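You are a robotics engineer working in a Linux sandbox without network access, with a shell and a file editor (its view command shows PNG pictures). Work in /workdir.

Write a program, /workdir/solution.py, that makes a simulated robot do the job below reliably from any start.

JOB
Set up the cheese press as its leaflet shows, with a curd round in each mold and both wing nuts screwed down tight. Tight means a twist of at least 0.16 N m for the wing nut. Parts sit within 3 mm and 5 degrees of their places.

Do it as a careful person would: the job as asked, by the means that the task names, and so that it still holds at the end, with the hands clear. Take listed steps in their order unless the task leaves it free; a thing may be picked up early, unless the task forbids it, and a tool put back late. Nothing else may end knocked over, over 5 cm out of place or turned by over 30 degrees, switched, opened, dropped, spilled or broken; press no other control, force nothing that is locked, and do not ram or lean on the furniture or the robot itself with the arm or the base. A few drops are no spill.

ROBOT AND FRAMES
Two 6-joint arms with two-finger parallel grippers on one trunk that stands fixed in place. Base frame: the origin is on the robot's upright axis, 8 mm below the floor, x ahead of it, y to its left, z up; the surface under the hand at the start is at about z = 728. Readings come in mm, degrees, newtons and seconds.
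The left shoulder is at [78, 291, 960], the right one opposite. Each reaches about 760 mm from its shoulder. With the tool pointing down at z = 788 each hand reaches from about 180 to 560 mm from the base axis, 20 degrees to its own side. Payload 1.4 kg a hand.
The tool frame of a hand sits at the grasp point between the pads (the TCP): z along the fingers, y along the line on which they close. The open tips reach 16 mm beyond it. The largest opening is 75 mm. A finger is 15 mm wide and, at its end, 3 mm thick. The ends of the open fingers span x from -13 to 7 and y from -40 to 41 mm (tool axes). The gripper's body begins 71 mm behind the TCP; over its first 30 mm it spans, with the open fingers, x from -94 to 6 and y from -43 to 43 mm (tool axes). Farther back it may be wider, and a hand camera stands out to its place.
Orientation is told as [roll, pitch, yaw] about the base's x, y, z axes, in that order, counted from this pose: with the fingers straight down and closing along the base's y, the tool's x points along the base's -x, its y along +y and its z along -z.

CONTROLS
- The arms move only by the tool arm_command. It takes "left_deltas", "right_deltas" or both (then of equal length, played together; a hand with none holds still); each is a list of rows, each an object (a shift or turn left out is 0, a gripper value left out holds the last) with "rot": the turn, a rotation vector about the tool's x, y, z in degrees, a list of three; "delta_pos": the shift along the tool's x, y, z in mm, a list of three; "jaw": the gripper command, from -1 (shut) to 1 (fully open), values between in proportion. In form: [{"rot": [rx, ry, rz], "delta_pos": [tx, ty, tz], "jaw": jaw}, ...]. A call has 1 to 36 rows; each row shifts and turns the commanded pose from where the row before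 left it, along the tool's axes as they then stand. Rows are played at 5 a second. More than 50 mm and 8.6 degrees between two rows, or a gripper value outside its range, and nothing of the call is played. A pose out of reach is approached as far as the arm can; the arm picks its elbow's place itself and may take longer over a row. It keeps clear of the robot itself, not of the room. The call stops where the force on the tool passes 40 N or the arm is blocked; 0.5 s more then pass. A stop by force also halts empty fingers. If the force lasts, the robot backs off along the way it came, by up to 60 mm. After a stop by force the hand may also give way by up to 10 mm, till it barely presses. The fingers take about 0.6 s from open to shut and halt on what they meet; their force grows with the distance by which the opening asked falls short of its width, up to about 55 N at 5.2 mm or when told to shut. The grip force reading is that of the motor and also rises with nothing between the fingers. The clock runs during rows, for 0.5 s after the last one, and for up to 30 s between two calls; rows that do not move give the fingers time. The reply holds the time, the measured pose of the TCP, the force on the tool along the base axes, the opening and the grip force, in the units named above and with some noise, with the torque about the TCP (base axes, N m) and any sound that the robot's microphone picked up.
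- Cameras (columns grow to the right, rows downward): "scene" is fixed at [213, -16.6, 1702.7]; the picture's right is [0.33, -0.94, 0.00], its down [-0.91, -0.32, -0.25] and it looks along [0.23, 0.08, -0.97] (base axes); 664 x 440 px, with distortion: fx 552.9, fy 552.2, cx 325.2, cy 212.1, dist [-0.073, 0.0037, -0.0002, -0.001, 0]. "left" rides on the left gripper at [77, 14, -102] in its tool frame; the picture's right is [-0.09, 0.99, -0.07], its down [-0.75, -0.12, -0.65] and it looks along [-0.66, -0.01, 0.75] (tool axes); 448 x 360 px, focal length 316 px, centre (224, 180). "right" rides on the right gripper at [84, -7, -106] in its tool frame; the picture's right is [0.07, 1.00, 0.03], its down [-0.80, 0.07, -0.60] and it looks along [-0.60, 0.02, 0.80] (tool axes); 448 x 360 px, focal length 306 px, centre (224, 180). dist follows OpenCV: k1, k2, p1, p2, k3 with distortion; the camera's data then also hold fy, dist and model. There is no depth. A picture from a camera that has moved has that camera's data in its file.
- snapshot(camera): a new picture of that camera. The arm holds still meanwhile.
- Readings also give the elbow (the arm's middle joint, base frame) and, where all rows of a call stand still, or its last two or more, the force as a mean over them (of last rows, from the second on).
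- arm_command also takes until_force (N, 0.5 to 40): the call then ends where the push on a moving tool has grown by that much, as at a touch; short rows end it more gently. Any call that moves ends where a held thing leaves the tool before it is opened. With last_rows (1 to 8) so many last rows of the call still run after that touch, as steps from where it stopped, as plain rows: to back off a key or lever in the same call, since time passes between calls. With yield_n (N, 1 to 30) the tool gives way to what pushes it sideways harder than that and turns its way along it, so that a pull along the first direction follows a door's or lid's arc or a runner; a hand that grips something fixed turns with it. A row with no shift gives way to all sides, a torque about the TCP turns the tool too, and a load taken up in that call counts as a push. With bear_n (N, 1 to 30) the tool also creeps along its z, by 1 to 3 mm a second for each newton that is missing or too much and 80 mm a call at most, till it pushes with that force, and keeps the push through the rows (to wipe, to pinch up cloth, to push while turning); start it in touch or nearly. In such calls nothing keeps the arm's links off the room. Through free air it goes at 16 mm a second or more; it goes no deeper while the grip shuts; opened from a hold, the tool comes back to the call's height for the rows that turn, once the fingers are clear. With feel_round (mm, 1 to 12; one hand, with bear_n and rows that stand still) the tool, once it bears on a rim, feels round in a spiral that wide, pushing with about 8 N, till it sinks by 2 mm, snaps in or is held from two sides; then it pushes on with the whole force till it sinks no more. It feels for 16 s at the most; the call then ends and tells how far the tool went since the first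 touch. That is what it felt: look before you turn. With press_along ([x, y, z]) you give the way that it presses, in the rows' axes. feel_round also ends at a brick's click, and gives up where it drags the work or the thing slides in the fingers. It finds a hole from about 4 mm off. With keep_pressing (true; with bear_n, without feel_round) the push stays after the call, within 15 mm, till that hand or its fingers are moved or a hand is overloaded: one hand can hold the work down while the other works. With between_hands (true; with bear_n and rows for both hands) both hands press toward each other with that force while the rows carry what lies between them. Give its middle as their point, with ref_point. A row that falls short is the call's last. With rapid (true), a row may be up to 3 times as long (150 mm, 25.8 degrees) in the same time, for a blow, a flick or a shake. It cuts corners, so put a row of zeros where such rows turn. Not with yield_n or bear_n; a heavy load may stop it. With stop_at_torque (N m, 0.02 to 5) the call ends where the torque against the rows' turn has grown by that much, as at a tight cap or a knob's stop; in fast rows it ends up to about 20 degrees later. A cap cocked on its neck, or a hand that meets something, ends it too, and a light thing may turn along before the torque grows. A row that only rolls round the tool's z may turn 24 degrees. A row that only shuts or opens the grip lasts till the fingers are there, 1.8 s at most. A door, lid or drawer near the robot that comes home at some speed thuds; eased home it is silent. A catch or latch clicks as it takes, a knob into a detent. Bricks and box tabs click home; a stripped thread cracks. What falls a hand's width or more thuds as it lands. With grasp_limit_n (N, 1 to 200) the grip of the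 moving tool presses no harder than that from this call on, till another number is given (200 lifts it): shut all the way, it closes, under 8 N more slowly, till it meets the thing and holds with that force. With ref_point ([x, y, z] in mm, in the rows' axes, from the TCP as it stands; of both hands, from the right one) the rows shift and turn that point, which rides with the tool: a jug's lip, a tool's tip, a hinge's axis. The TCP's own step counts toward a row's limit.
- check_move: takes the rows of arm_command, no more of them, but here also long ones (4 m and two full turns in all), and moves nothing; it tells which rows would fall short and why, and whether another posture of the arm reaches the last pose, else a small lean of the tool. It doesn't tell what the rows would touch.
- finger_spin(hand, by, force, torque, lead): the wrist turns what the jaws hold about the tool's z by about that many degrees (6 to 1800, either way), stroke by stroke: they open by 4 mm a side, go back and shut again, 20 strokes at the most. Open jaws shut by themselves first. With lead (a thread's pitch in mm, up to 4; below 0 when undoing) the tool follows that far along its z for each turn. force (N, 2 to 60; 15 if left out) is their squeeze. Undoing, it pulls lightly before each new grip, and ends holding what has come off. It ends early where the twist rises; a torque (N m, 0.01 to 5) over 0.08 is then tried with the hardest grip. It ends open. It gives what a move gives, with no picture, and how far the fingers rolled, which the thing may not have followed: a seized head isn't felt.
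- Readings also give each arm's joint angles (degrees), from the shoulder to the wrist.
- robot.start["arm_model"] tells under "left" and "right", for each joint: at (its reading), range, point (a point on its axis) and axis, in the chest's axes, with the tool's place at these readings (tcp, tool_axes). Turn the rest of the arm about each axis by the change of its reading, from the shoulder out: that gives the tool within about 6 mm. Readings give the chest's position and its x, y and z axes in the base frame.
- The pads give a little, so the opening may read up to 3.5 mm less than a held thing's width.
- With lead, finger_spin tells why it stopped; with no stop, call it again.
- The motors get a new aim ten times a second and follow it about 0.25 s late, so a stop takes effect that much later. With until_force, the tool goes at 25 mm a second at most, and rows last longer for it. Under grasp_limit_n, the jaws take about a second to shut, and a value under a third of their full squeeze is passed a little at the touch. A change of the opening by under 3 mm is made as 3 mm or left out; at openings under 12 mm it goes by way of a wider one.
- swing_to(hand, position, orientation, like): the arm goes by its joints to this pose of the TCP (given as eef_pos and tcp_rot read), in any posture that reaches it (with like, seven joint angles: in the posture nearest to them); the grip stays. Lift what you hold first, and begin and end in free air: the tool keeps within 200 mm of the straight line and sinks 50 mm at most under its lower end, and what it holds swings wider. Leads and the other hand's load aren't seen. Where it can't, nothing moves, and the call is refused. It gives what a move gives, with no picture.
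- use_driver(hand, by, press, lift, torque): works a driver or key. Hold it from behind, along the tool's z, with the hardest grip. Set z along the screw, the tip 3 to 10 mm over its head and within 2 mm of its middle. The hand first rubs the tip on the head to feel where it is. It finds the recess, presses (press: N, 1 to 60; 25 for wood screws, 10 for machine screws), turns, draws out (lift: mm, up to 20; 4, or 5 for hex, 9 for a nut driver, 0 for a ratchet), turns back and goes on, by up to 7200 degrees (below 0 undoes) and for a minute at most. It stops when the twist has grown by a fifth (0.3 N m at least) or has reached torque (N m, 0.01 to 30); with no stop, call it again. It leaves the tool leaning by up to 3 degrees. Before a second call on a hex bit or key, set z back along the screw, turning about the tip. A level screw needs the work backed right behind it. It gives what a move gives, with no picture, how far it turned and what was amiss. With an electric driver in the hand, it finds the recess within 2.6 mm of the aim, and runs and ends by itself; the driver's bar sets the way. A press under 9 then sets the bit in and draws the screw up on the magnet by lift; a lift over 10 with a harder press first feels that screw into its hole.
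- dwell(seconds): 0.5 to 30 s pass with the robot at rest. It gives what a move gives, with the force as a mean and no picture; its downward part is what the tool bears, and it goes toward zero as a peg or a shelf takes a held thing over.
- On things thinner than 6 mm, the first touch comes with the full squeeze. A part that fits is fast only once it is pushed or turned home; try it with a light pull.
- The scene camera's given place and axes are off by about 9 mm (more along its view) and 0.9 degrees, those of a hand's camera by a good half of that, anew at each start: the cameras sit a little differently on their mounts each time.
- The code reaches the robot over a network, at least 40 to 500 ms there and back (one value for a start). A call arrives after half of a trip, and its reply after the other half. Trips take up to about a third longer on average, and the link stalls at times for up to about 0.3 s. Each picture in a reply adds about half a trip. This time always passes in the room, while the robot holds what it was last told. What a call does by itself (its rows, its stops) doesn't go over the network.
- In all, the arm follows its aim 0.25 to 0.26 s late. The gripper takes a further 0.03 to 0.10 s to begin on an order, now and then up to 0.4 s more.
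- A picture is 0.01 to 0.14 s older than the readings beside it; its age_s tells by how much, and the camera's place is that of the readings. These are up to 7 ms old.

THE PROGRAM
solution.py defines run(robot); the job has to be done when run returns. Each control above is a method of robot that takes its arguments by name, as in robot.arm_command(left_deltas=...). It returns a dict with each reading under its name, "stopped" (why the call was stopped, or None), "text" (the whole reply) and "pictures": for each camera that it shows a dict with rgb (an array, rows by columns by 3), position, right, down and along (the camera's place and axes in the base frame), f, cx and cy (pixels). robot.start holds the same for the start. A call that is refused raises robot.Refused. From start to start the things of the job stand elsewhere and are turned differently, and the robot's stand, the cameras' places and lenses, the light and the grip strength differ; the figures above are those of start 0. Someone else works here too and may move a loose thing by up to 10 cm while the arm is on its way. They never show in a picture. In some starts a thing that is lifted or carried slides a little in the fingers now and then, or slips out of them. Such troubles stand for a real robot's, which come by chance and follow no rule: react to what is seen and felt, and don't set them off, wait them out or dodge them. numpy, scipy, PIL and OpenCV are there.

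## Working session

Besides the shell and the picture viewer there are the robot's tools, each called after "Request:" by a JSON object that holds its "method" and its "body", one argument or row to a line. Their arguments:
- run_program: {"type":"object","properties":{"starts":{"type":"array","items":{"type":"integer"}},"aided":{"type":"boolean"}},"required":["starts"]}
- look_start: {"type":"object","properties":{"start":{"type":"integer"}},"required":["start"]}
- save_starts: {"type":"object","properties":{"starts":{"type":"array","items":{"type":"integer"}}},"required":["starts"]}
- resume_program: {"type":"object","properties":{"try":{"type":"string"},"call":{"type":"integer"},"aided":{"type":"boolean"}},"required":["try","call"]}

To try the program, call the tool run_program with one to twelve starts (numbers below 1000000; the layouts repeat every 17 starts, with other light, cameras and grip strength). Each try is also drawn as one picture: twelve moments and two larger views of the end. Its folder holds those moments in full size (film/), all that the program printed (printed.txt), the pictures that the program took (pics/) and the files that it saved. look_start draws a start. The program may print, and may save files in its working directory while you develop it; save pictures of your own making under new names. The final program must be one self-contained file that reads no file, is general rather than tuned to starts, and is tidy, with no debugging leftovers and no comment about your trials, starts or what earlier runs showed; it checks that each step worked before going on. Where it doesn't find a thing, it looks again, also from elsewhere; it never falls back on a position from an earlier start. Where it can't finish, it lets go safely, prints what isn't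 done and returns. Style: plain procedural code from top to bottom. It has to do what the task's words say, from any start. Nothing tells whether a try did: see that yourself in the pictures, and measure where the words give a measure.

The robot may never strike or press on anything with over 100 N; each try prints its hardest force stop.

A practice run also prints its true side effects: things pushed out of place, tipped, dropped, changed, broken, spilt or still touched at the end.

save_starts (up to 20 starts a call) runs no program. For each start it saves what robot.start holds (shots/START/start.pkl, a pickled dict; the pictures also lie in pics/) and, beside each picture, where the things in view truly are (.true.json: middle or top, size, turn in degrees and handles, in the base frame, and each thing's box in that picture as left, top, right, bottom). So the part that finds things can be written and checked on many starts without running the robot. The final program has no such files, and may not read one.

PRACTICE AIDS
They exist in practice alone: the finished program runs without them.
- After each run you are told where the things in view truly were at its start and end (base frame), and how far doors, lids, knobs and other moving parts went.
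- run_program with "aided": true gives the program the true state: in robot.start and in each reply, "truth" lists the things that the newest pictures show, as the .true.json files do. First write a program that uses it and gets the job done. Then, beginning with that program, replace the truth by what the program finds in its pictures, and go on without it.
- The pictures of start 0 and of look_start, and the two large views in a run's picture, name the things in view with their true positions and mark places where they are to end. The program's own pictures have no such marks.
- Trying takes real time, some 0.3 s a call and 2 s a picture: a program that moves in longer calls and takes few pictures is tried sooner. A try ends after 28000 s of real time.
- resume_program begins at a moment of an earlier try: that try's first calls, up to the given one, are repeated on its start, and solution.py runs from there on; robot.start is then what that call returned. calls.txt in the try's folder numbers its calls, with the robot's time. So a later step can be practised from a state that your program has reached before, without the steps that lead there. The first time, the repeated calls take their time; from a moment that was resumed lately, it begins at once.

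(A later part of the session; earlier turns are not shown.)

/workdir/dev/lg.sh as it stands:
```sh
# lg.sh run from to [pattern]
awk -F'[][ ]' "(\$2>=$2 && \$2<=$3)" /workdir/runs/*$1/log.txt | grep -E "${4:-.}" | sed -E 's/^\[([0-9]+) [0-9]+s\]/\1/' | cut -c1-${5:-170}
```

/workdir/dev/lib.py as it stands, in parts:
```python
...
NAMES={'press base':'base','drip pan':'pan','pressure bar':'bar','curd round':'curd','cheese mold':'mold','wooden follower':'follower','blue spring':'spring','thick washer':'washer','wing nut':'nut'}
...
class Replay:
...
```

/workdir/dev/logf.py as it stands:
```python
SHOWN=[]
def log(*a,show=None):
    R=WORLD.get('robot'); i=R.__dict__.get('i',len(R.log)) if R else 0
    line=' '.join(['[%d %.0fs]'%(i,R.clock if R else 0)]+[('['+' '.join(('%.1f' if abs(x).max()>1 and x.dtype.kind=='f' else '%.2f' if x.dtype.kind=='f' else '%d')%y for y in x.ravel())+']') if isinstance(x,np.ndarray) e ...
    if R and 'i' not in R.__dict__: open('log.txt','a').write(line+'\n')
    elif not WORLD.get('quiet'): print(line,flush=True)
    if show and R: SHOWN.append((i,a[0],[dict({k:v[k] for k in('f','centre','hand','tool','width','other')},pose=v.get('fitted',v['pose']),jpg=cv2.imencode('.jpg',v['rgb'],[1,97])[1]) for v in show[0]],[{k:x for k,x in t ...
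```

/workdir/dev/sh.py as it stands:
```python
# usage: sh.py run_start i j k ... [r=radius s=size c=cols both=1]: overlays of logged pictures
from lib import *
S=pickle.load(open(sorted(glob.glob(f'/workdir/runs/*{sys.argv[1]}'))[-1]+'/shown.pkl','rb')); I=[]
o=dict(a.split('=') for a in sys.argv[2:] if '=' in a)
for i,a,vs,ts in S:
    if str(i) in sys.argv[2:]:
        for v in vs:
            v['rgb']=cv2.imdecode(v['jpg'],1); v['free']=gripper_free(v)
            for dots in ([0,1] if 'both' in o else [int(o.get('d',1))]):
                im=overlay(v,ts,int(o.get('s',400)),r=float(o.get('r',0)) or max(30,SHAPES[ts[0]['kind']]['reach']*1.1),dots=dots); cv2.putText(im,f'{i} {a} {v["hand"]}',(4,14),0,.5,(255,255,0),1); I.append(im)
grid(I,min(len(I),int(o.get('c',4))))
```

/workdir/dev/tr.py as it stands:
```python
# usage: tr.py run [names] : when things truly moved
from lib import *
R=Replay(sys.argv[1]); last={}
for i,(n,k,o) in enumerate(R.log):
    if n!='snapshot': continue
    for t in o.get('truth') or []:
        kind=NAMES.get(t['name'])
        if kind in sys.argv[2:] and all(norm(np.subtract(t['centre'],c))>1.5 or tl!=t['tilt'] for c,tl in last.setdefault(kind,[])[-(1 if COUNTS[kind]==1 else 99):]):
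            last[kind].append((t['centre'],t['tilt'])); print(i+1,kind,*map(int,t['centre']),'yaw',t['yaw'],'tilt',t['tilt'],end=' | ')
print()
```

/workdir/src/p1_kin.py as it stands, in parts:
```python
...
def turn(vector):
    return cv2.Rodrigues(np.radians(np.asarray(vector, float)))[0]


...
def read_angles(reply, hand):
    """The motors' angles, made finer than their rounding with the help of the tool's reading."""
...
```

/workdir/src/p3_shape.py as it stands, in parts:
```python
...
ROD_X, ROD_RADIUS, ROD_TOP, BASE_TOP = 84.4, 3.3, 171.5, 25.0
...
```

```bash
cd /workdir/dev && cat > t40.py <<'E'
# t40.py run from to kind side: true place of the part in the true base frame at each snapshot, beside the log
from lib import *
import re
R=Replay(sys.argv[1]); a,b=int(sys.argv[2]),int(sys.argv[3]); side=float(sys.argv[5])
L={}
for line in open(R.dir+'/log.txt'):
    m=re.match(r'\[(\d+) \d+s\] (settle|catch|thread|MISHAP|SET)(.*)',line)
    if m: L[int(m[1])]=m[2]+m[3][:60]
last=None
for i,(n,k,o) in enumerate(R.log,1):
    if n!='snapshot' and not isinstance(o,str): last=o
    if n=='snapshot' and a<=i<=b and not isinstance(o,str) and (i in L):
        T=o['truth']+R.log[i-2][2].get('truth',[]) if not isinstance(R.log[i-2][2],str) else o['truth']
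        B=[t for t in T if NAMES.get(t['name'])=='base']
        if not B: continue
        B=B[0]; s=B['size'][2]/174.5; yaw=B['yaw']%180; Rm=turn(Z*yaw)
        P=[(Rm.T@(np.array(t['centre'])-B['centre'])-[side*ROD_X*B['size'][0]/214.4,0,0],t) for t in T if NAMES.get(t['name'])==sys.argv[4]]
        if not P: continue
        p,t=min(P,key=lambda p:norm(p[0][:2]))
        print(i,'true %.1f %.1f'%tuple(p[:2]),'%.0f'%(t['foot_top_z'][0]-B['foot_top_z'][1]),'yaw',t['yaw'],'tilt',t['tilt'],'base',*map(int,B['centre'][:2]),'|',L.get(i,''))
E
python t40.py 027_start126 1140 1300 nut -1; echo; python t40.py 027_start125 850 1100 nut 1;  echo; python t40.py 027_start125 1260 1500 nut -1
```

```text
1152 true -2.0 -0.0 -1 yaw -151.0 tilt 0 base 361 6 | settle [-1.7 -0.8 -0.4]
1156 true -2.0 2.0 -2 yaw -152.0 tilt 1 base 360 7 | settle [-1.5 1.1 0.2]
1160 true 2.1 -2.9 0 yaw -151.0 tilt 1 base 358 6 | settle [1.1 -0.8 0.3]
1166 true -1.0 -0.0 -1 yaw 58.0 tilt 0 base 360 5 | catch [-0.9 2.2 -0.9]
1174 true -1.0 -0.0 -1 yaw -153.0 tilt 0 base 360 5 | settle [-2.0 0.7 -0.2]
1178 true 1.0 -1.9 0 yaw -152.0 tilt 1 base 360 5 | settle [0.8 -0.3 1.2]
1184 true -2.1 0.4 -1 yaw 58.0 tilt 0 base 362 4 | catch [0.2 2.4 -0.5]
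1192 true -1.1 -1.0 -2 yaw -153.0 tilt 1 base 362 3 | settle [-2.3 0.8 -0.3]
1196 true 1.0 -1.9 0 yaw -154.0 tilt 1 base 362 3 | settle [0.5 -1.8 1.0]
1200 true -1.2 -0.0 -1 yaw -155.0 tilt 0 base 362 3 | settle [-1.8 0.1 0.2]
1204 true 2.0 -1.8 0 yaw -154.0 tilt 2 base 361 3 | settle [1.1 -1.8 1.1]
1208 true 1.9 -0.8 1 yaw -154.0 tilt 0 base 361 3 | settle [1.4 -0.9 1.6]
1212 true -1.2 -0.0 -1 yaw -154.0 tilt 0 base 361 3 | settle [-1.8 -0.2 0.3]
1216 true -1.2 -0.0 -1 yaw -154.0 tilt 0 base 361 3 | settle [-2.4 -0.7 -0.2]
1220 true 2.0 -3.2 0 yaw -154.0 tilt 3 base 359 3 | settle [0.9 -2.7 0.9]
1224 true 1.7 -0.3 0 yaw -154.0 tilt 1 base 359 3 | settle [1.4 0.4 0.6]
1230 true -3.2 -0.7 0 yaw 55.0 tilt 2 base 359 3 | catch [-2.8 0.6 0.3]

853 true -57.1 -128.0 -185 yaw -94.0 tilt 90 base 316 -5 | thread [-0.3 -0.6 -8.3]
860 true -57.1 -128.0 -185 yaw -94.0 tilt 90 base 316 -5 | SET washer -84.40 [0.29 -0.37 -0.38] 1.87 0.46 [0.69 0.26] [84 
915 true -0.6 2.0 2 yaw -61.0 tilt 1 base 316 -5 | settle [-0.6 0.9 1.3]
919 true -0.6 2.0 0 yaw -61.0 tilt 3 base 316 -5 | settle [-1.3 1.6 1.3]
923 true -0.7 3.0 0 yaw -62.0 tilt 3 base 316 -5 | settle [-0.6 2.3 1.1]
927 true 0.4 1.0 -1 yaw -62.0 tilt 2 base 316 -5 | settle [-0.1 2.0 1.4]
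931 true 1.5 -0.9 0 yaw -62.0 tilt 2 base 316 -5 | settle [0.7 -0.2 1.9]
937 true 0.3 4.0 0 yaw 148.0 tilt 1 base 316 -5 | catch [1.8 2.2 0.3]
945 true 1.4 -0.5 -2 yaw -63.0 tilt 0 base 316 -5 | settle [0.27 0.83 -0.86]
951 true 1.4 -0.5 -3 yaw 148.0 tilt 0 base 316 -5 | catch [2.4 -1.9 -2.7]
959 true 0.4 -1.0 -3 yaw -62.0 tilt 0 base 314 -1 | settle [0.4 0.9 -1.1]
965 true 1.4 -1.0 -3 yaw 149.0 tilt 0 base 314 0 | catch [2.8 -2.0 -3.1]
973 true 0.4 0.5 -3 yaw -61.0 tilt 1 base 312 4 | settle [0.6 0.5 -1.1]
979 true 1.4 0.5 -3 yaw 150.0 tilt 0 base 312 5 | catch [2.8 -1.8 -3.4]
983 true -0.5 1.0 -4 yaw -60.0 tilt 2 base 309 6 | MISHAP the nut does not catch the thread
1078 true 0.6 1.6 0 yaw -50.0 tilt 2 base 320 27 | settle [-0.1 2.1 0.9]
1082 true 0.7 0.6 -2 yaw -51.0 tilt 5 base 320 28 | settle [0.8 1.2 -0.1]
1086 true 0.8 -0.4 -2 yaw -51.0 tilt 4 base 320 28 | settle [0.2 1.3 -0.4]
1090 true -1.1 -2.6 1 yaw -51.0 tilt 2 base 320 28 | settle [-1.3 -1.7 1.0]
1094 true 0.8 -0.4 0 yaw -51.0 tilt 2 base 320 28 | settle [-0.27 0.67 -0.21]
1100 true 0.7 -0.9 -3 yaw 160.0 tilt 0 base 321 28 | catch [1.6 -0.6 -3.5]

1293 true -1.0 3.4 0 yaw 26.0 tilt 0 base 323 28 | settle [-1.6 1.8 1.9]
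1297 true -0.8 1.4 -2 yaw 26.0 tilt 3 base 323 28 | settle [-1.2 -0.9 -0.1]
1301 true -0.9 2.4 0 yaw 26.0 tilt 1 base 323 28 | settle [-1.6 0.4 2.5]
1305 true -0.9 2.4 0 yaw 25.0 tilt 1 base 323 28 | settle [-0.6 0.7 2.0]
1311 true -5.8 0.9 0 yaw -125.0 tilt 2 base 323 28 | catch [-3.5 1.1 1.7]
1319 true -1.8 0.3 -2 yaw 26.0 tilt 0 base 322 28 | settle [-1.7 -0.7 -1.3]
1323 true 0.0 1.0 0 yaw 26.0 tilt 1 base 322 28 | settle [-0.2 -0.0 1.7]
1329 true -4.8 -0.6 1 yaw -125.0 tilt 1 base 322 28 | catch [-3.7 0.5 0.7]
1337 true -0.9 -0.1 -2 yaw 26.0 tilt 4 base 322 28 | settle [-1.7 -0.8 -0.4]
1341 true 0.2 -1.0 0 yaw 27.0 tilt 1 base 322 28 | settle [0.4 -0.9 1.6]
1347 true -7.4 -4.9 0 yaw -125.0 tilt 1 base 322 28 | catch [-5.6 -3.8 0.9]
1355 true -0.1 2.0 0 yaw 26.0 tilt 0 base 322 28 | settle [-0.3 1.5 1.7]
1359 true 0.0 1.0 0 yaw 25.0 tilt 1 base 322 28 | settle [0.1 0.1 2.2]
1365 true -2.8 -0.4 0 yaw -125.0 tilt 1 base 322 28 | catch [-1.7 1.2 1.0]
1369 true -1.1 1.8 7 yaw 26.0 tilt 3 base 322 28 | MISHAP the nut does not catch the thread
1463 true -0.9 -0.1 -2 yaw 25.0 tilt 3 base 322 28 | settle [0.01 -0.85 -0.17]
1469 true -0.9 -0.1 -3 yaw -125.0 tilt 0 base 322 28 | catch [0.8 -0.1 -3.0]
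1474 true -0.9 -0.1 -3 yaw -125.0 tilt 0 base 322 28 | SET nut -84.40 [1.0 0.7 1.2] 0.79 0.50 [0.70 0.34] [89 89]
```

```bash
cd /workdir; sed -n 1,110p src/p3_shape.py
```

```text
# ---------------------------------------------------------------- the parts' shapes

def circle(radius, x=0.0):
    return dict(radius=radius, centre=np.array([x, 0.0]))


def polygon(corners):
    corners = np.array(corners, float)
    normals = unit(np.roll(corners, -1, 0) - corners) @ [[0, -1], [1, 0]]
    normals *= np.sign(dot(normals, corners - corners.mean(0)))[:, None]
    return dict(corners=corners, normals=normals, levels=dot(normals, corners))


def rectangle(length, width):
    return polygon(np.array([[1, 1], [-1, 1], [-1, -1], [1, -1]]) * [length / 2, width / 2])


def solid(section, low, high, holes=(), rotation=np.eye(3), creases=True):
    """A section with holes, drawn out from low to high along the z axis of rotation."""
    return dict(section=section, low=low, high=high, holes=holes, rotation=rotation, creases=creases)


def along_section(section, spacing):
    """Points round a section and the direction in which it runs at each."""
    if 'radius' in section:
        angle = np.linspace(0, 2 * np.pi, max(12, int(6.3 * section['radius'] / spacing)), endpoint=False)
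        out = np.c_[np.cos(angle), np.sin(angle)]
        return section['centre'] + out * section['radius'], out @ [[0, 1], [-1, 0]]
    places, ways = [], []
    for a, b in zip(section['corners'], np.roll(section['corners'], -1, 0)):
        count = max(1, round(norm(b - a) / spacing))
        places += [a + (b - a) * (k + 0.5) / count for k in range(count)]
        ways += [unit(b - a)] * count
    return np.array(places), np.array(ways)


def shape(spacing, *solids):
    """Edge samples (place, direction, radius of a cylinder's outline) and surface points of solids."""
    edges, skin = [], []
    for piece in solids:
        low, high, rotation = piece['low'], piece['high'], piece['rotation']
        count = max(1, round((high - low) / spacing))
        heights = low + (high - low) * (np.arange(count) + 0.5) / count
        section, rows = piece['section'], []
        for outline, z in itertools.product((section, *piece['holes']), (low, high)):
            rows += [(*place, z, *way, 0, 0) for place, way in zip(*along_section(outline, spacing))]
        if 'radius' in section:
            rows += [(*section['centre'], z, *Z, side * section['radius']) for z in heights for side in (1, -1)]
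        elif piece['creases']:
            rows += [(*corner, z, *Z, 0) for z in heights for corner in section['corners']]
        edges.append(np.array(rows) @ block_diag(rotation, rotation, 1).T)
        skin += [rotation @ [*place, z] for place in along_section(section, 9)[0]
                 for z in np.linspace(low, high, 2 + int((high - low) / 12))]
    skin = np.array(skin)
    middle = (skin.min(0) + skin.max(0)) / 2
    return dict(solids=solids, edges=np.vstack(edges), skin=skin, middle=middle,
                height=skin[:, 2].max(), reach=norm(skin - middle, axis=1).max() + 3)


ROD_X, ROD_RADIUS, ROD_TOP, BASE_TOP = 84.4, 3.3, 171.5, 25.0
SEAT_X, SEAT_TOP, PAN_FLOOR, PAN_RIM = 33.8, 7.0, 3.0, 14.5
WING = np.array([[5, 1.4], [11.2, 3], [20, 14.4], [18.3, 19.6], [12.2, 19.5], [6, 10.6]])
WING_SPAN, OVER_HUB = 40.0, 12.5
UPRIGHT_PLATE = np.array([X, Z, -Y]).T
SHAPES = {
    'board': shape(12, solid(rectangle(550, 338), -12, -1.2, creases=False)),
    'base': shape(7, solid(rectangle(210.2, 99), 0, BASE_TOP),
                  *[solid(circle(ROD_RADIUS, x), BASE_TOP, ROD_TOP) for x in (ROD_X, -ROD_X)]),
    'pan': shape(6, solid(rectangle(144, 75), 0, PAN_RIM, [rectangle(138.4, 69.4)], creases=False),
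                 solid(rectangle(138.4, 69.4), 1, PAN_FLOOR, creases=False),
                 *[solid(circle(radius, x), top - 0.4, top) for x in (SEAT_X, -SEAT_X)
                   for radius, top in ((24.6, PAN_FLOOR + 0.8), (23, SEAT_TOP))],
                 *[solid(circle(9.5, x), 0, 21.3, [circle(4.5, x)]) for x in (ROD_X, -ROD_X)]),
    'bar': shape(6, solid(rectangle(201.5, 30.6), 0, 17.4, [circle(4.5, x) for x in (ROD_X, -ROD_X)])),
    'curd': shape(5, solid(circle(23), 2.6, 33.8), solid(circle(20.4), 0, 36.4)),
    'mold': shape(5, solid(circle(27.8), 0, 57.6, [circle(25.6)])),
    'follower': shape(4, solid(circle(23.75), 0, 7.7), solid(circle(11), 7.7, 39.6)),
    'spring': shape(3, solid(circle(8.2), 0.4, 24.7, [circle(5.5)])),
    'washer': shape(1.8, solid(circle(12), 0, 8.7, [circle(4.6)])),
    'nut': shape(2.5, solid(circle(7.7), 0, 10.5, [circle(4.2)]),
                 *[solid(polygon(WING * [side, 1]), -1.7, 1.7, rotation=UPRIGHT_PLATE, creases=False)
                   for side in (1, -1)]),
}


def new_thing(kind, pose):
    return dict(kind=kind, pose=pose, size=np.full(3, WORLD['scale']), score=0.0, awkward=0)


def sized(thing):
    """The thing's pose with its scale, and with the squash that fingers give a soft thing."""
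    return thing['pose'] @ thing.get('squash', np.eye(4)) * np.r_[thing['size'], 1]


def middle(thing):
    return point(sized(thing), SHAPES[thing['kind']]['middle'])


def section_distance(section, places):
    if 'radius' in section:
        return norm(places - section['centre'], axis=-1) - section['radius']
    return (places @ section['normals'].T - section['levels']).max(-1)


def distance(thing, points):
    """How far each point is from the thing; below zero inside it."""
    local, least = carry(inv(sized(thing)), points), np.inf
    for piece in SHAPES[thing['kind']]['solids']:
        p = local @ piece['rotation']
        flat = section_distance(piece['section'], p[..., :2])
```

```bash
cd /workdir && sed -n 110,262p src/p3_shape.py
```

```text
        flat = section_distance(piece['section'], p[..., :2])
        for hole in piece['holes']:
            flat = np.maximum(flat, -section_distance(hole, p[..., :2]))
        tall = np.maximum(piece['low'] - p[..., 2], p[..., 2] - piece['high'])
        least = np.minimum(least, np.where((flat > 0) & (tall > 0), np.hypot(flat, tall), np.maximum(flat, tall)))
    return least


def section_span(section, start, way):
    """Where lines enter and leave a section, in multiples of way."""
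    if 'radius' in section:
        start = start - section['centre']
        a, b = dot(way, way) + 1e-12, dot(start, way)
        half = np.sqrt(np.maximum(b * b - a * (dot(start, start) - section['radius'] ** 2), 0))
        return (-b - half) / a, (-b + half) / a
    rate = way @ section['normals'].T + 1e-12
    meet = (section['levels'] - start @ section['normals'].T) / rate
    return np.where(rate < 0, meet, -1e6).max(-1), np.where(rate > 0, meet, 1e6).min(-1)


def hides(thing, points, eyes):
    """Whether the thing stands between each point and its eye."""
    back = inv(sized(thing))
    start = carry(back, points)
    way = carry(back, eyes) - start
    length, inside = norm(way, axis=-1), 0
    for piece in SHAPES[thing['kind']]['solids']:
        p, w = start @ piece['rotation'], way / length[..., None] @ piece['rotation'] + 1e-12
        a, b = (piece['low'] - p[..., 2]) / w[..., 2], (piece['high'] - p[..., 2]) / w[..., 2]
        first, last = np.maximum(np.minimum(a, b), 0), np.minimum(np.maximum(a, b), length)
        for section in (piece['section'], *piece['holes']):
            enter, leave = section_span(section, p[..., :2], w[..., :2])
            through = np.maximum(np.minimum(leave, last) - np.maximum(enter, first), 0)
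            inside = inside + (through if section is piece['section'] else -through)
    return inside > 0.6


# ---------------------------------------------------------------- fitting shapes to pictures

# How many pixels far a fit looks for edges, round by round.
WIDE, NEAR, CLOSE = (12, 9, 6, 4, 3, 3, 2, 2), (8, 6, 4, 3, 3, 2, 2), (5, 4, 3, 3, 2, 2)


def visible_edges(thing, views, others):
    """The thing's edge samples that show: view number, place and direction in the thing's frame."""
    pose, edges = sized(thing), SHAPES[thing['kind']]['edges']
    eyes = np.array([view['pose'][:3, 3] for view in views])
    to_eye = carry(inv(pose), eyes)[:, None] - edges[:, :3]
    sideways = cross(edges[:, 3:6], to_eye)
    lean = np.minimum(abs(edges[:, 6:]) / (norm(sideways, axis=-1, keepdims=True) + 1e-9), 1)
    local = edges[:, :3] + (unit(sideways) * edges[:, 6:] * np.sqrt(1 - lean ** 2)
                            + unit(cross(sideways, edges[:, 3:6])) * abs(edges[:, 6:]) * lean)
    points = carry(pose, local)
    shown = np.array([sample(view['free'], project(view, p[None])[0])[0] > 0.9 for view, p in zip(views, points)])
    number, index = np.nonzero(shown & (lean[..., 0] < 0.8) & (norm(sideways, axis=-1) > 0.1 * norm(to_eye, axis=-1)))
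    keep = ~hides(thing, points[number, index], eyes[number]) & ~screened(points[number, index], eyes[number])
    centre = middle(thing)
    for other in others:
        away = middle(other) - centre
        aside = norm(cross(unit(eyes - centre), away), axis=1).min()
        if other is not thing and aside < SHAPES[thing['kind']]['reach'] + SHAPES[other['kind']]['reach']:
            keep &= ~hides(other, points[number, index], eyes[number])
    return number[keep], local[number[keep], index[keep]], edges[index[keep], 3:6]


def find_edges(views, number, points, ways, reach):
    """Looks to both sides of each edge sample for an edge in its picture.

    Gives how many pixels off the edge lies, how clear it is (0 to 1), and the pixels per mm
    by which a shift of the sample moves it toward that side.
    """
    poses = np.array([view['pose'] for view in views])[number]
    focal = np.array([view['f'] for view in views])[number, None]
    local = np.einsum('ni,nij->nj', points - poses[:, :3, 3], poses[:, :3, :3])
    depth = np.maximum(local[:, 2:], 1)
    plane = cross(local, np.einsum('ni,nij->nj', ways, poses[:, :3, :3]))
    plane /= norm(plane[:, :2], axis=1, keepdims=True) + 1e-9
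    normal = plane[:, :2]
    steps = np.arange(-np.ceil(reach) - 1, np.ceil(reach) + 2)
    pixels = (local[:, :2] / depth * focal)[:, None] + steps[:, None] * normal[:, None]
    field = np.zeros(pixels.shape, np.float32)
    for k in np.unique(number):
        at = pixels[number == k] + views[k]['centre']
        field[number == k] = sample(views[k]['edges'], at) * sample(views[k]['free'], at)[..., None]
    response = dot(field, np.c_[normal[:, 0] ** 2 - normal[:, 1] ** 2, 2 * normal[:, 0] * normal[:, 1]][:, None])
    before, here, after = response[:, :-2], np.maximum(response[:, 1:-1], 0), response[:, 2:]
    clear = here ** 2 / (here ** 2 + 1) * here ** 2 / (dot(field, field)[:, 1:-1] + 1e-9)
    clear *= (here > before) & (here >= after)
    best = np.arange(len(points)), (clear * np.exp(-(steps[1:-1] / reach) ** 2)).argmax(1)
    bend = np.maximum(2 * here[best] - before[best] - after[best], 1e-6)
    offset = steps[1:-1][best[1]] + np.clip((after[best] - before[best]) / (2 * bend), -0.5, 0.5)
    return offset, clear[best], np.einsum('nij,nj->ni', poses[:, :3, :3], plane) * focal / depth


def freedom(shift, rise, lean, spin, grow=1e-5):
    """How far a fit may move a thing: a covariance of its shift, turn and three scales."""
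    return block_diag(np.diag(np.square([shift, shift, rise, lean, lean, spin])),
                      grow ** 2 * np.ones((3, 3)) + 1e-10 * np.eye(3))


def camera_freedom(view, slack):
    """How far a camera may be off: by slack mm to any side, and by the play of the arm's first joint."""
    swing = view['jacobian'][:, 0] * slack / 5
    return np.diag(np.repeat([slack, min(slack, 1) / 4], 3) ** 2) + np.outer(swing, swing)


def fit(things, freedoms, views, reaches, slack=1.0, others=()):
    """Moves the things till their edges lie on those of the pictures, and scores them.

    Each camera may be off by slack mm (one number, or one for each view). A thing's entry
    'rides' names an earlier thing that it is fixed to.
    """
    count = 9 * len(things)
    eyes = np.array([view['pose'][:3, 3] for view in views])
    prior = block_diag(*map(inv, [*freedoms, *map(camera_freedom, views, np.ones(len(views)) * slack)]))
    state = np.zeros(len(prior))
    lead = [next((j for j, t in enumerate(things) if t is thing.get('rides')), k) for k, thing in enumerate(things)]
    for round_number, reach in enumerate((*reaches, 2)):
        if round_number % 3 == 0 or round_number == len(reaches):
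            samples = [visible_edges(thing, views, [*things, *others]) for thing in things]
        slopes, offsets, clears = [], [], []
        pivots = [middle(things[k]) for k in lead]
        for thing, k, pivot, (number, local, ways) in zip(things, lead, pivots, samples):
            pose = sized(thing)
            points = carry(pose, local)
            shift, rotation = state[count:].reshape(-1, 2, 3)[number].transpose(1, 0, 2)
            seen = points + shift + np.radians(cross(rotation, points - eyes[number]))
            offset, clear, pull = find_edges(views, number, seen, ways @ pose[:3, :3].T, reach)
            slope = np.zeros((len(points), len(state)))
            slope[:, 9 * k:9 * k + 9] = np.c_[pull, np.radians(cross(points - pivot, pull)), pull @ pose[:3, :3] * local]
            slope[np.arange(len(points))[:, None], count + 6 * number[:, None] + np.arange(6)] = \
                np.c_[pull, np.radians(cross(points - eyes[number], pull))]
            slopes.append(slope), offsets.append(offset), clears.append(clear)
            support = clear * np.exp(-(offset / np.maximum(1.2, 0.8 * norm(pull, axis=1))) ** 2)
            thing['shown'] = np.bincount(number, minlength=len(views))
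            thing['scores'] = np.bincount(number, support, len(views)) / (thing['shown'] + 2)
            thing['score'] = support.sum() / (len(support) + 10)
        if round_number == len(reaches):
            for view, (shift, rotation) in zip(views, state[count:].reshape(-1, 2, 3)):
                view['fitted'] = frame(view['pose'][:3, 3] - shift, turn(-rotation) @ view['pose'][:3, :3])
            return
        slope, offset, clear = np.vstack(slopes), np.concatenate(offsets), np.concatenate(clears)
        step = np.zeros(len(state))
        for tolerance in (reach, reach / 2, reach / 3):
            weighted = slope.T * clear / (1 + ((offset - slope @ step) / tolerance) ** 2) ** 2 / (1 + tolerance ** 2)
            step = np.linalg.solve(weighted @ slope + prior, weighted @ offset - prior @ state)
        state += step
        for thing, k, pivot in zip(things, lead, pivots):
            shift, rotation, grow = step[9 * k:9 * k + 9].reshape(3, 3)
            thing['pose'] = frame(pivot + shift, turn(rotation)) @ frame(-pivot) @ thing['pose']
            thing['size'] = thing['size'] * (1 + grow)
```

```bash
cd /workdir/dev && bash lg.sh 027_start125 100 480 'STEP|MISHAP|take|goal|direct|grip|moved|review|SET' 190; python t40.py 027_start125 120 330 pan 0 | cut -c1-150 | awk 'NR%2==1'
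```

```text
109 grip base [0.9 -1.6 1.5] [0.81 0.45 0.32] [0.84] [70]
109 goal right -2.2 [318.0 -3.0 728.6]
114 grip base [22.4 -0.3 6.7] [3.0 4.7 -9.9] [0.87 0.48] [95 178]
123 moved base [1.6 -1.3 1.2] [-0.42 0.12 -0.33] [0.64 0.62] [131 206]
123 STEP 2 ('pan', 0)
123 direct -12.2
123 take pan [480.2 195.7 740.0] tilt 0 left 79 -12.2 [0.17 -0.05 -0.98] 
133 grip pan [0.05 0.01 0.33] [0.11 -0.07 -0.10] [0.64] [231]
133 goal left -2.5 [319.6 -4.1 757.6]
298 MISHAP the pan does not go into its place
303 grip pan [-0.4 1.3 -0.4] [0.2 -0.2 -1.1] [0.48] [239]
306 grip pan [-1.6 1.0 0.8] [-0.13 0.10 -0.09] [0.51] [240]
316 moved pan [1.3 -1.8 0.5] [0.53 -0.39 0.09] [0.50 0.51] [277 160]
368 review [3.7 0.1 0.8] 0.70
378 SET pan 0 [-0.8 4.6 1.2] 3.75 0.14 [0.11 0.15 0.16 0.14] [374 383 375 403]
378 STEP 3 ('pan', 0)
378 direct -12.8
378 take pan [515.2 -97.7 742.2] tilt 1 right 44 -12.8 [-0.07 0.16 -0.99] 
388 grip pan [0.32 0.66 -0.39] [-0.19 -0.33 0.38] [0.63] [289]
388 goal right -3.1 [320.3 -3.1 759.1]
448 SET pan 0 [-0.50 -0.43 0.10] 1.97 0.53 [0.64 0.45] [313 411]
448 STEP 4 ('curd', 33.8)
448 direct -13.0
448 take curd [625.0 37.4 739.7] tilt 90 left 38 -13.0 [0.77 -0.01 -0.64] 
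460 grip curd [-0.6 0.1 1.3] [-0.2 -2.2 0.0] [0.73] [42]
460 goal left -5.9 [320.0 29.8 804.6]
140 true -3.0 1.9 16 yaw 89.0 tilt 1 base 316 -5 | thread [-2.7 -0.3 16.7] [-2.7 0.2 19.5]
150 true 2.0 2.0 5 yaw 90.0 tilt 5 base 316 -5 | thread [1.4 -0.7 7.3] [1.8 -0.9 19.9]
160 true -0.1 3.0 5 yaw 89.0 tilt 4 base 316 -5 | thread [0.3 0.3 7.5] [0.6 0.2 19.1]
170 true -1.0 2.0 7 yaw 90.0 tilt 4 base 316 -5 | thread [-1.1 -1.1 8.9] [-0.8 -1.2 19.4]
180 true -1.1 3.0 4 yaw 89.0 tilt 4 base 316 -5 | thread [-0.0 -0.3 5.5] [0.4 -0.2 16.5]
190 true -1.0 1.0 5 yaw 89.0 tilt 4 base 316 -5 | thread [-1.0 -1.9 7.3] [-0.6 -1.8 19.8]
200 true 1.0 1.0 4 yaw 90.0 tilt 5 base 316 -5 | thread [0.8 -0.7 6.7] [1.2 -1.1 19.1]
210 true -2.1 3.0 5 yaw 89.0 tilt 4 base 316 -5 | thread [-2.0 -0.5 6.9] [-1.8 -0.0 17.9]
220 true -1.0 1.0 7 yaw 90.0 tilt 3 base 316 -5 | thread [-0.4 -0.9 8.0] [-0.3 -1.5 16.2]
230 true 2.9 4.1 3 yaw 90.0 tilt 4 base 316 -5 | thread [3.7 1.1 5.0] [3.9 0.6 16.1]
240 true -5.1 2.9 4 yaw 89.0 tilt 4 base 316 -5 | thread [-3.8 -0.6 4.7] [-3.7 0.1 16.6]
250 true 2.0 1.0 2 yaw 90.0 tilt 4 base 316 -5 | thread [2.3 -1.6 3.7] [2.1 -2.0 14.2]
260 true 1.9 3.0 3 yaw 91.0 tilt 3 base 316 -5 | thread [2.2 0.6 3.8] [1.9 -0.6 13.2]
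270 true -4.0 1.9 5 yaw 91.0 tilt 4 base 316 -5 | thread [-2.9 -0.4 6.3] [-3.0 -2.0 19.8]
280 true 4.9 3.1 1 yaw 90.0 tilt 4 base 316 -5 | thread [5.7 0.0 1.7] [5.2 -0.1 14.0]
290 true -3.1 2.9 4 yaw 90.0 tilt 4 base 316 -5 | thread [-1.5 0.0 5.1] [-2.0 -0.1 17.5]
```

```bash
cd /workdir/dev && bash lg.sh 027_start125 135 160 'sight|lower' 190;  bash lg.sh 027_start125 388 448 'sight|thread' 190; python sh.py 027_start125 150 405 r=130 s=560 c=2
```

```text
137 sight base [-0.98 -0.33 -0.51] [0.00 0.68] pan [0.66 -0.63 0.07] [-0.55 -0.77 -0.22] [0.63 0.55] [231 240] 1.000
138 lower [-2.8 0.5 2.2] [-0.55 -0.15 -0.07] lead [2.0 -0.4 -1.5] [-1.2 0.8 -0.2]
140 sight base [-0.11 -0.24 0.30] [0.00 0.69] pan [0.43 -0.55 0.33] [-0.28 -0.22 -0.07] [0.63 0.54] [231 235] 1.000
142 lower [4.1 1.0 6.4] [0.25 0.16 -0.06] lead [0.2 -1.0 -1.5] [1.0 -3.4 7.5]
145 sight base [-0.91 0.20 0.16] [0.00 0.67] pan [0.60 0.06 1.00] [0.59 -0.68 0.17] [0.64 0.53] [233 243] 1.000
147 lower [1.6 1.4 7.5] [-0.10 0.10 -0.02] lead [-0.8 -1.8 -1.5] [0.1 -2.1 5.8]
150 sight base [0.05 -0.24 0.23] [0.00 0.68] pan [0.40 -0.29 0.67] [0.47 -0.14 0.02] [0.65 0.52] [233 240] 1.000
152 lower [1.9 -0.8 6.9] [0.35 0.00 -0.04] lead [-1.9 -1.3 -1.5] [-0.2 -2.6 7.2]
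155 sight base [-0.17 -0.30 -0.05] [0.00 0.68] pan [0.53 -0.26 0.41] [0.57 -0.24 -0.10] [0.63 0.54] [231 240] 1.000
157 lower [1.2 1.4 6.8] [0.27 0.21 0.25] lead [-2.7 -2.1 -1.5] [1.3 -2.8 6.9]
160 sight base [0.25 -0.03 0.37] [0.00 0.68] pan [0.34 0.32 0.66] [0.90 -0.07 0.10] [0.62 0.52] [233 236] 1.000
392 sight base [0.7 0.1 1.1] [0.57 0.65] pan [-0.40 0.41 -0.99] [0.05 0.01 0.16] [0.59 0.34] [289 234] 1.002
395 sight base [-0.5 -0.0 -1.4] [0.55 0.68] pan [-0.68 0.00 -0.83] [-0.07 -0.71 0.20] [0.62 0.36] [288 248] 1.002
395 thread [-1.1 -0.3 16.9] [-0.8 -0.5 16.1]
400 sight base [-0.40 0.08 -0.15] [0.48 0.69] pan [-0.62 -0.39 -0.50] [-0.79 -0.38 -0.36] [0.63 0.34] [289 238] 1.002
400 thread [-0.7 1.2 5.2] [-0.8 0.4 17.7]
405 sight base [-0.38 0.31 -0.35] [0.56 0.69] pan [-0.72 -0.66 -0.82] [-0.69 0.15 0.14] [0.61 0.35] [289 242] 1.002
405 thread [1.0 1.8 5.8] [0.9 1.7 18.2]
410 sight base [0.40 0.12 -0.35] [0.57 0.69] pan [-0.56 -0.15 -0.86] [-0.72 0.10 0.06] [0.61 0.37] [289 246] 1.002
410 thread [0.3 1.2 4.5] [0.2 0.7 16.7]
415 sight base [0.06 0.23 0.15] [0.57 0.69] pan [-0.43 -0.31 -0.42] [-0.56 0.08 0.02] [0.61 0.39] [292 241] 1.002
415 thread [-0.4 0.3 4.1] [-0.5 -0.2 17.2]
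420 sight base [0.46 -0.57 0.15] [0.43 0.69] pan [-0.74 -0.09 -0.94] [-1.00 -0.01 0.20] [0.60 0.40] [292 250] 1.003
420 thread [2.0 2.8 4.6] [2.2 3.3 15.8]
425 sight base [0.13 0.25 0.01] [0.56 0.69] pan [-0.73 -0.04 -0.58] [-0.27 0.35 0.03] [0.62 0.37] [292 246] 1.004
425 thread [0.9 0.0 4.8] [0.9 -0.7 18.8]
429 sight base [-0.41 0.00 0.02] [0.58 0.71] pan [-0.64 -0.08 -0.76] [-0.40 0.06 0.15] [0.63 0.37] [292 270] 1.004
429 thread [0.2 -3.3 -7.9] [0.5 -2.8 3.9]
433 sight base [-0.31 -0.08 -0.09] [0.57 0.73] pan [-0.81 0.29 -0.99] [0.14 0.49 0.48] [0.60 0.36] [292 283] 1.004
433 thread [0.1 -2.3 -10.0] [0.8 -1.8 -9.5]
443 sight base [-1.3 0.7 -0.2] [0.48 0.52] pan [-0.75 -0.37 -0.72] [-0.47 0.78 0.30] [0.61 0.38] [268 178] 1.003
```

View /workdir/dev/v.png

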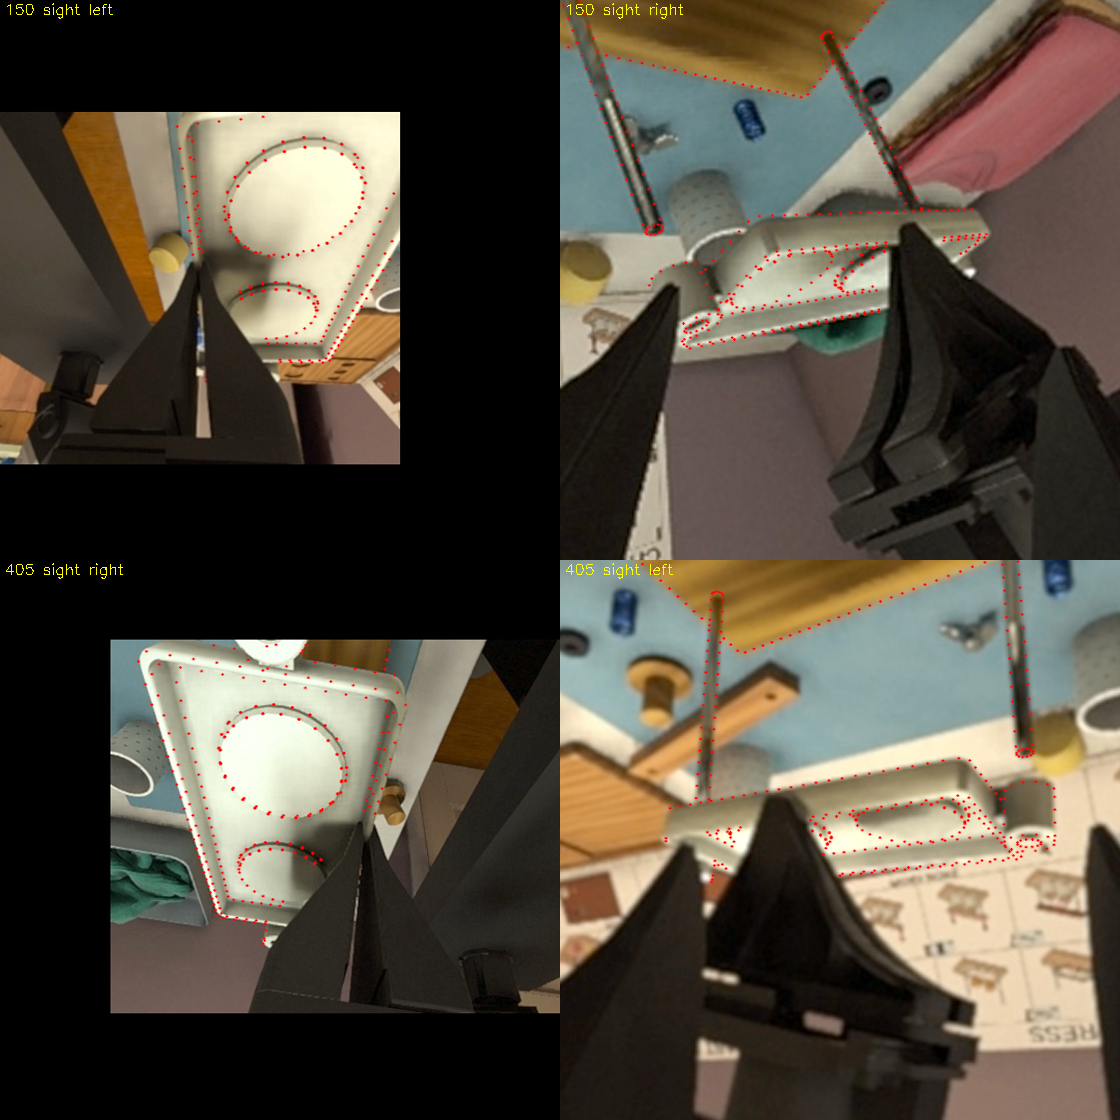

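```bash
cd /workdir/dev && bash lg.sh 027_start123 200 700 'STEP|MISHAP|take|grip|review|SET|settle|thread' 170 | head -70; python tr.py 027_start123 curd mold follower | cut -c1-2500
```

```text
205 grip pan [-2.4 -0.5 0.6] [-0.67 -0.02 -0.05] [0.62] [283]
212 thread [-0.2 -1.3 16.1] [0.2 -1.2 16.9]
216 thread [-1.6 -1.0 -8.3] [-0.5 0.0 6.6]
220 thread [-0.1 -0.4 -9.8] [0.5 -0.2 -8.4]
231 SET pan 0 [1.0 0.4 0.1] 1.43 0.53 [0.57 0.50] [291 410]
231 STEP 3 ('curd', 33.8)
231 take curd [450.9 338.8 738.7] tilt 4 left 11 -5.3 [0.04 0.05 -1.00] 
243 grip curd [0.78 -0.40 0.80] [0.8 1.6 -0.3] [0.76] [51]
252 settle [-3.1 -4.0 2.2]
256 settle [0.1 0.1 1.1]
261 SET curd 33.80 [0.79 0.23 0.11] 0.66 0.53 [0.66 0.43] [78 73]
261 STEP 4 ('curd', -33.8)
261 take curd [419.0 -72.6 740.0] tilt 3 right 11 -5.3 [0.04 -0.00 -1.00] 
271 grip curd [0.1 0.3 1.1] [-0.2 1.1 0.4] [0.70] [50]
280 settle [1.4 -2.5 1.1]
284 settle [-0.7 -0.4 2.3]
289 SET curd -33.80 [0.29 -0.13 -0.22] 1.28 0.52 [0.58 0.50] [79 40]
289 STEP 5 ('mold', 33.8)
289 take mold [609.2 288.9 747.4] tilt 3 left 9 -5.5 [0.35 -0.04 -0.93] 
299 grip mold [0.4 0.6 -2.2] [-0.43 -0.67 0.31] [0.61] [73]
306 thread [2.2 1.9 9.5]
310 thread [0.9 0.1 -6.4]
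315 settle [-0.8 1.0 1.3]
319 settle [1.2 0.6 1.0]
323 settle [0.4 -2.8 3.7]
327 settle [-0.41 0.88 0.64]
332 SET mold 33.80 [2.4 1.6 0.7] 2.02 0.50 [0.62 0.40] [95 89]
332 STEP 6 ('mold', 33.8)
332 take mold [342.5 53.4 779.2] tilt 3 left 11 -3.2 [-0.00 0.05 -1.00] 
342 grip mold [-0.79 -0.41 0.63] [0.1 -1.0 0.0] [0.53] [87]
349 thread [1.6 4.3 7.6]
353 thread [-0.4 -0.3 -6.1]
358 settle [0.33 -0.26 -0.30]
363 SET mold 33.80 [0.6 0.7 -1.8] 0.55 0.49 [0.57 0.43] [91 84]
363 STEP 7 ('mold', -33.8)
363 take mold [667.2 -97.3 744.2] tilt 28 right 4 -13.1 [0.56 0.46 -0.69] 
373 grip mold [-0.97 0.15 0.53] [-0.0 -1.5 0.1] [0.65] [40]
375 grip mold [-0.44 0.14 -0.37] [-0.03 0.19 0.27] [0.65] [40]
385 take mold [385.3 225.9 749.1] tilt 0 left 11 -4.1 [-0.01 -0.00 -1.00] 
395 grip mold [-0.60 -0.14 0.18] [-0.19 -0.52 0.05] [0.67] [84]
402 thread [0.5 3.5 7.9]
406 thread [0.6 -0.3 -7.2]
411 settle [0.2 0.4 1.6]
416 SET mold -33.80 [0.1 -0.1 -1.5] 0.54 0.48 [0.58 0.40] [91 85]
416 STEP 8 ('follower', 33.8)
416 take follower [274.2 232.8 740.3] tilt 2 left 11 -3.2 [0.02 0.02 -1.00] 
428 grip follower [-0.95 -0.44 0.95] [0.29 -0.75 0.06] [0.74] [62]
435 thread [1.2 3.9 8.2]
439 thread [-0.7 1.3 -7.3]
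444 settle [1.4 -0.7 3.1]
448 settle [0.7 -1.2 2.6]
452 settle [0.4 0.5 3.0]
457 SET follower 33.80 [-0.85 -0.40 0.28] 1.67 0.47 [0.56 0.36] [81 40]
457 STEP 9 ('follower', -33.8)
457 take follower [662.0 54.8 734.2] tilt 23 left 4 -10.2 [0.52 -0.63 -0.58] 
468 grip follower [1.3 0.5 -0.1] [-0.15 -0.25 0.97] [0.51] [65]
475 thread [-1.7 1.6 7.6]
479 thread [-0.6 0.9 -7.7]
484 settle [-5.0 -9.5 17.2]
488 settle [3.2 -2.6 3.9]
492 settle [2.0 0.9 0.5]
496 settle [-9.4 -4.2 17.8]
500 settle [-0.2 6.0 -1.1]
504 settle [-9.2 -3.2 16.5]
508 settle [-5.7 -1.4 15.1]
512 settle [4.0 5.4 7.1]
516 MISHAP the follower slid in the fingers
521 grip follower [-2.2 1.1 1.4] [0.2 -3.7 0.4] [0.41] [19]
524 grip follower [8.0 -2.6 9.3] [1.1 -4.3 -4.9] [0.61] [65]
583 review [0.9 2.8 0.4] 0.60
4 curd 438 349 745 yaw -106.0 tilt 0 | 4 mold 597 301 755 yaw 9.0 tilt 0 | 4 follower 263 240 747 yaw -21.0 tilt 0 | 4 curd 413 -62 745 yaw 150.0 tilt 0 | 4 mold 662 -83 752 yaw 38.0 tilt 24 | 4 follower 652 69 742 yaw 130.0 tilt 23 | 156 mold 662 -83 752 yaw 38.0 tilt 23 | 243 curd 433 348 787 yaw -105.0 tilt 2 | 246 curd 339 56 815 yaw -166.0 tilt 1 | 251 curd 340 57 781 yaw -165.0 tilt 0 | 255 curd 336 61 779 yaw -163.0 tilt 1 | 260 curd 336 61 778 yaw -163.0 tilt 0 | 271 curd 410 -66 789 yaw 150.0 tilt 1 | 274 curd 323 -6 812 yaw 171.0 tilt 1 | 279 curd 327 -4 780 yaw 171.0 tilt 0 | 283 curd 326 -5 780 yaw 172.0 tilt 1 | 288 curd 326 -5 778 yaw 172.0 tilt 0 | 299 mold 585 307 795 yaw 9.0 tilt 3 | 302 mold 332 62 851 yaw -61.0 tilt 3 | 305 mold 335 63 834 yaw -61.0 tilt 1 | 309 mold 337 61 818 yaw -61.0 tilt 1 | 314 mold 336 61 786 yaw -59.0 tilt 2 | 318 mold 337 62 785 yaw -59.0 tilt 0 | 322 curd 338 62 778 yaw -163.0 tilt 0 | 322 mold 340 61 789 yaw -59.0 tilt 1 | 326 mold 335 61 786 yaw -60.0 tilt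 1 | 331 mold 335 61 785 yaw -60.0 tilt 0 | 342 mold 336 61 831 yaw -59.0 tilt 2 | 345 mold 334 59 848 yaw -60.0 tilt 0 | 348 mold 333 63 832 yaw -60.0 tilt 1 | 352 mold 337 61 819 yaw -59.0 tilt 0 | 373 mold 646 -97 782 yaw 35.0 tilt 26 | 375 mold 370 241 792 yaw 34.0 tilt 8 | 384 mold 372 235 755 yaw 35.0 tilt 0 | 395 mold 376 235 801 yaw 34.0 tilt 0 | 398 mold 325 -6 848 yaw 84.0 tilt 1 | 401 mold 323 -3 831 yaw 85.0 tilt 1 | 405 mold 327 -4 816 yaw 85.0 tilt 1 | 410 mold 326 -4 785 yaw 85.0 tilt 0 | 428 follower 268 238 793 yaw -20.0 tilt 2 | 431 follower 337 51 858 yaw -46.0 tilt 1 | 434 follower 333 62 839 yaw -46.0 tilt 3 | 438 follower 335 60 823 yaw -46.0 tilt 3 | 443 follower 338 61 816 yaw -45.0 tilt 3 | 451 follower 337 60 815 yaw -45.0 tilt 3 | 456 follower 336 60 816 yaw -46.0 tilt 0 | 468 follower 641 91 769 yaw 126.0 tilt 22 | 471 follower 325 -8 853 yaw 128.0 tilt 0 | 474 follower 325 -7 841 yaw 128.0 tilt 1 | 478 follower 326 -6 825 yaw 128.0 tilt 1 | 483 curd 328 -6 778 yaw 174.0 tilt 0 | 483 mold 330 -7 788 yaw 84.0 tilt 9 | 483 follower 335 -11 832 yaw 129.0 tilt 6 | 487 mold 330 -5 787 yaw 84.0 tilt 4 | 487 follower 330 -3 820 yaw 130.0 tilt 5 | 491 follower 327 -4 817 yaw 129.0 tilt 3 | 495 mold 327 -8 788 yaw 84.0 tilt 8 | 495 follower 329 -15 832 yaw 129.0 tilt 6 | 499 mold 325 -6 786 yaw 85.0 tilt 3 | 499 follower 322 -6 816 yaw 129.0 tilt 3 | 503 mold 327 -7 787 yaw 84.0 tilt 5 | 503 follower 330 -16 833 yaw 130.0 tilt 7 | 507 mold
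```

```bash
cd /workdir/dev && bash lg.sh 027_start123 468 500 'goal|lower|settle|thread' 170; cat > t41.py <<'E'
from lib import *
R=Replay(sys.argv[1]); a,b=int(sys.argv[2]),int(sys.argv[3]); h=sys.argv[4]
for i,(n,k,o) in enumerate(R.log,1):
    if a<=i<=b and n!='snapshot':
        print(i,len(k.get(h+'_deltas',[])),np.array(o[h+'_eef_pos']),read_angles(o,h).round(1),o[h+'_contact_force'],o['stopped'], 'REACH'*('out of reach' in o['text']))
E
python t41.py 027_start123 473 497 right; python sh.py 027_start123 479 484 r=80 s=330
```

```text
468 grip follower [1.3 0.5 -0.1] [-0.15 -0.25 0.97] [0.51] [65]
468 goal left -1.6 [331.2 -14.0 789.7]
472 sight base [2.2 -1.6 0.2] [0.59 0.60] follower [-0.68 -0.37 -0.39] [-0.20 0.35 -0.12] [0.53 0.54] [66 62] 0.980
473 lower [-1.9 1.9 -1.2] [0.15 0.29 -0.17] lead [1.3 -1.3 0.8] [0.1 -0.3 2.0]
475 sight base [-0.18 -0.60 -0.02] [0.54 0.59] follower [-0.16 -0.09 -0.18] [0.09 -0.11 -0.12] [0.45 0.56] [47 62] 0.979
475 thread [-1.7 1.6 7.6]
477 lower [-0.3 1.3 0.1] [0.51 0.21 -0.46] lead [1.5 -2.1 0.8] [-0.6 -1.4 3.3]
479 sight base [-0.35 0.00 -0.10] [0.55 0.60] follower [0.22 -0.56 0.24] [0.36 0.75 -0.01] [0.65 0.62] [27 50] 0.984
479 thread [-0.6 0.9 -7.7]
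480 lower [0.49 -0.80 -0.42] [0.25 0.27 -0.09] lead [1.2 -1.6 0.8] [-0.1 -0.3 3.0]
482 lower [-5.1 -9.6 16.4] [-2.2 -2.3 0.2] lead [2.7 0.5 0.8] [-2.4 1.3 4.6]
484 sight base [-0.76 0.06 -0.48] [0.58 0.60] follower [-0.90 0.32 0.77] [0.7 1.0 -0.1] [0.56 0.61] [29 62] 0.986
484 settle [-5.0 -9.5 17.2]
486 lower [2.9 -3.3 6.4] [-0.7 -1.0 0.7] lead [1.0 2.0 0.8] [1.1 0.4 2.3]
488 sight base [-0.81 0.29 -0.18] [0.49 0.60] follower [-1.2 0.3 -2.0] [-0.85 0.43 0.15] [0.49 0.65] [7 33] 0.984
488 settle [3.2 -2.6 3.9]
490 lower [2.0 0.9 1.4] [0.13 -0.21 0.40] lead [-0.2 1.5 0.8] [0.5 -0.4 2.4]
492 sight base [-0.24 0.22 0.06] [0.53 0.61] follower [-0.13 0.22 0.15] [0.27 -0.14 -0.08] [0.61 0.45] [5 40] 0.984
492 settle [2.0 0.9 0.5]
494 lower [-8.8 -3.6 16.6] [-3.0 -1.6 -0.3] lead [1.4 3.0 0.8] [-1.6 2.8 4.9]
496 sight base [-0.07 0.37 -0.17] [0.65 0.61] follower [0.7 -0.3 1.5] [1.2 -1.1 -0.4] [0.56 0.56] [31 61] 0.988
496 settle [-9.4 -4.2 17.8]
498 lower [-1.1 4.2 2.2] [-0.27 -0.12 -0.38] lead [1.9 1.3 0.8] [-1.5 0.0 3.0]
500 sight base [0.64 -0.38 -0.15] [0.53 0.61] follower [-0.9 0.8 -2.4] [0.78 -0.04 -0.21] [0.24 0.54] [28 30] 0.991
500 settle [-0.2 6.0 -1.1]
473 0 [394.9 -79.8 974.2] [ 33.5  28.1 -20.6  -9.1  14.4  88.7] [-6.0, -3.4, -2.5] None 
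476 0 [394.9 -79.8 974.2] [ 33.5  28.1 -20.6  -9.1  14.4  88.7] [-4.5, -3.3, -2.6] None 
477 0 [394.9 -79.8 974.2] [ 33.5  28.1 -20.6  -9.1  14.4  88.7] [-4.9, -2.9, -2.6] None 
480 0 [394.9 -79.8 974.2] [ 33.5  28.1 -20.6  -9.1  14.4  88.7] [-5.5, -3.7, -2.9] None 
481 0 [394.9 -79.8 974.2] [ 33.5  28.1 -20.6  -9.1  14.4  88.7] [-5.1, -2.5, -2.6] None 
482 0 [394.9 -79.8 974.2] [ 33.5  28.1 -20.6  -9.1  14.4  88.7] [-4.8, -3.8, -1.5] None 
485 0 [394.9 -79.8 974.2] [ 33.5  28.1 -20.6  -9.1  14.4  88.7] [-4.7, -3.5, -2.7] None 
486 0 [394.9 -79.8 974.2] [ 33.5  28.1 -20.6  -9.1  14.4  88.7] [-4.9, -2.6, -1.9] None 
489 0 [394.9 -79.8 974.2] [ 33.5  28.1 -20.6  -9.1  14.4  88.7] [-4.7, -2.4, -1.9] None 
490 0 [394.9 -79.8 974.2] [ 33.5  28.1 -20.6  -9.1  14.4  88.7] [-4.5, -2.4, -2.8] None 
493 0 [394.9 -79.8 974.2] [ 33.5  28.1 -20.6  -9.1  14.4  88.7] [-4.8, -2.7, -3.0] None 
494 0 [394.9 -79.8 974.2] [ 33.5  28.1 -20.6  -9.1  14.4  88.7] [-5.3, -2.8, -1.8] None 
497 0 [394.9 -79.8 974.2] [ 33.5  28.1 -20.6  -9.1  14.4  88.7] [-4.5, -3.5, -2.6] None 
```

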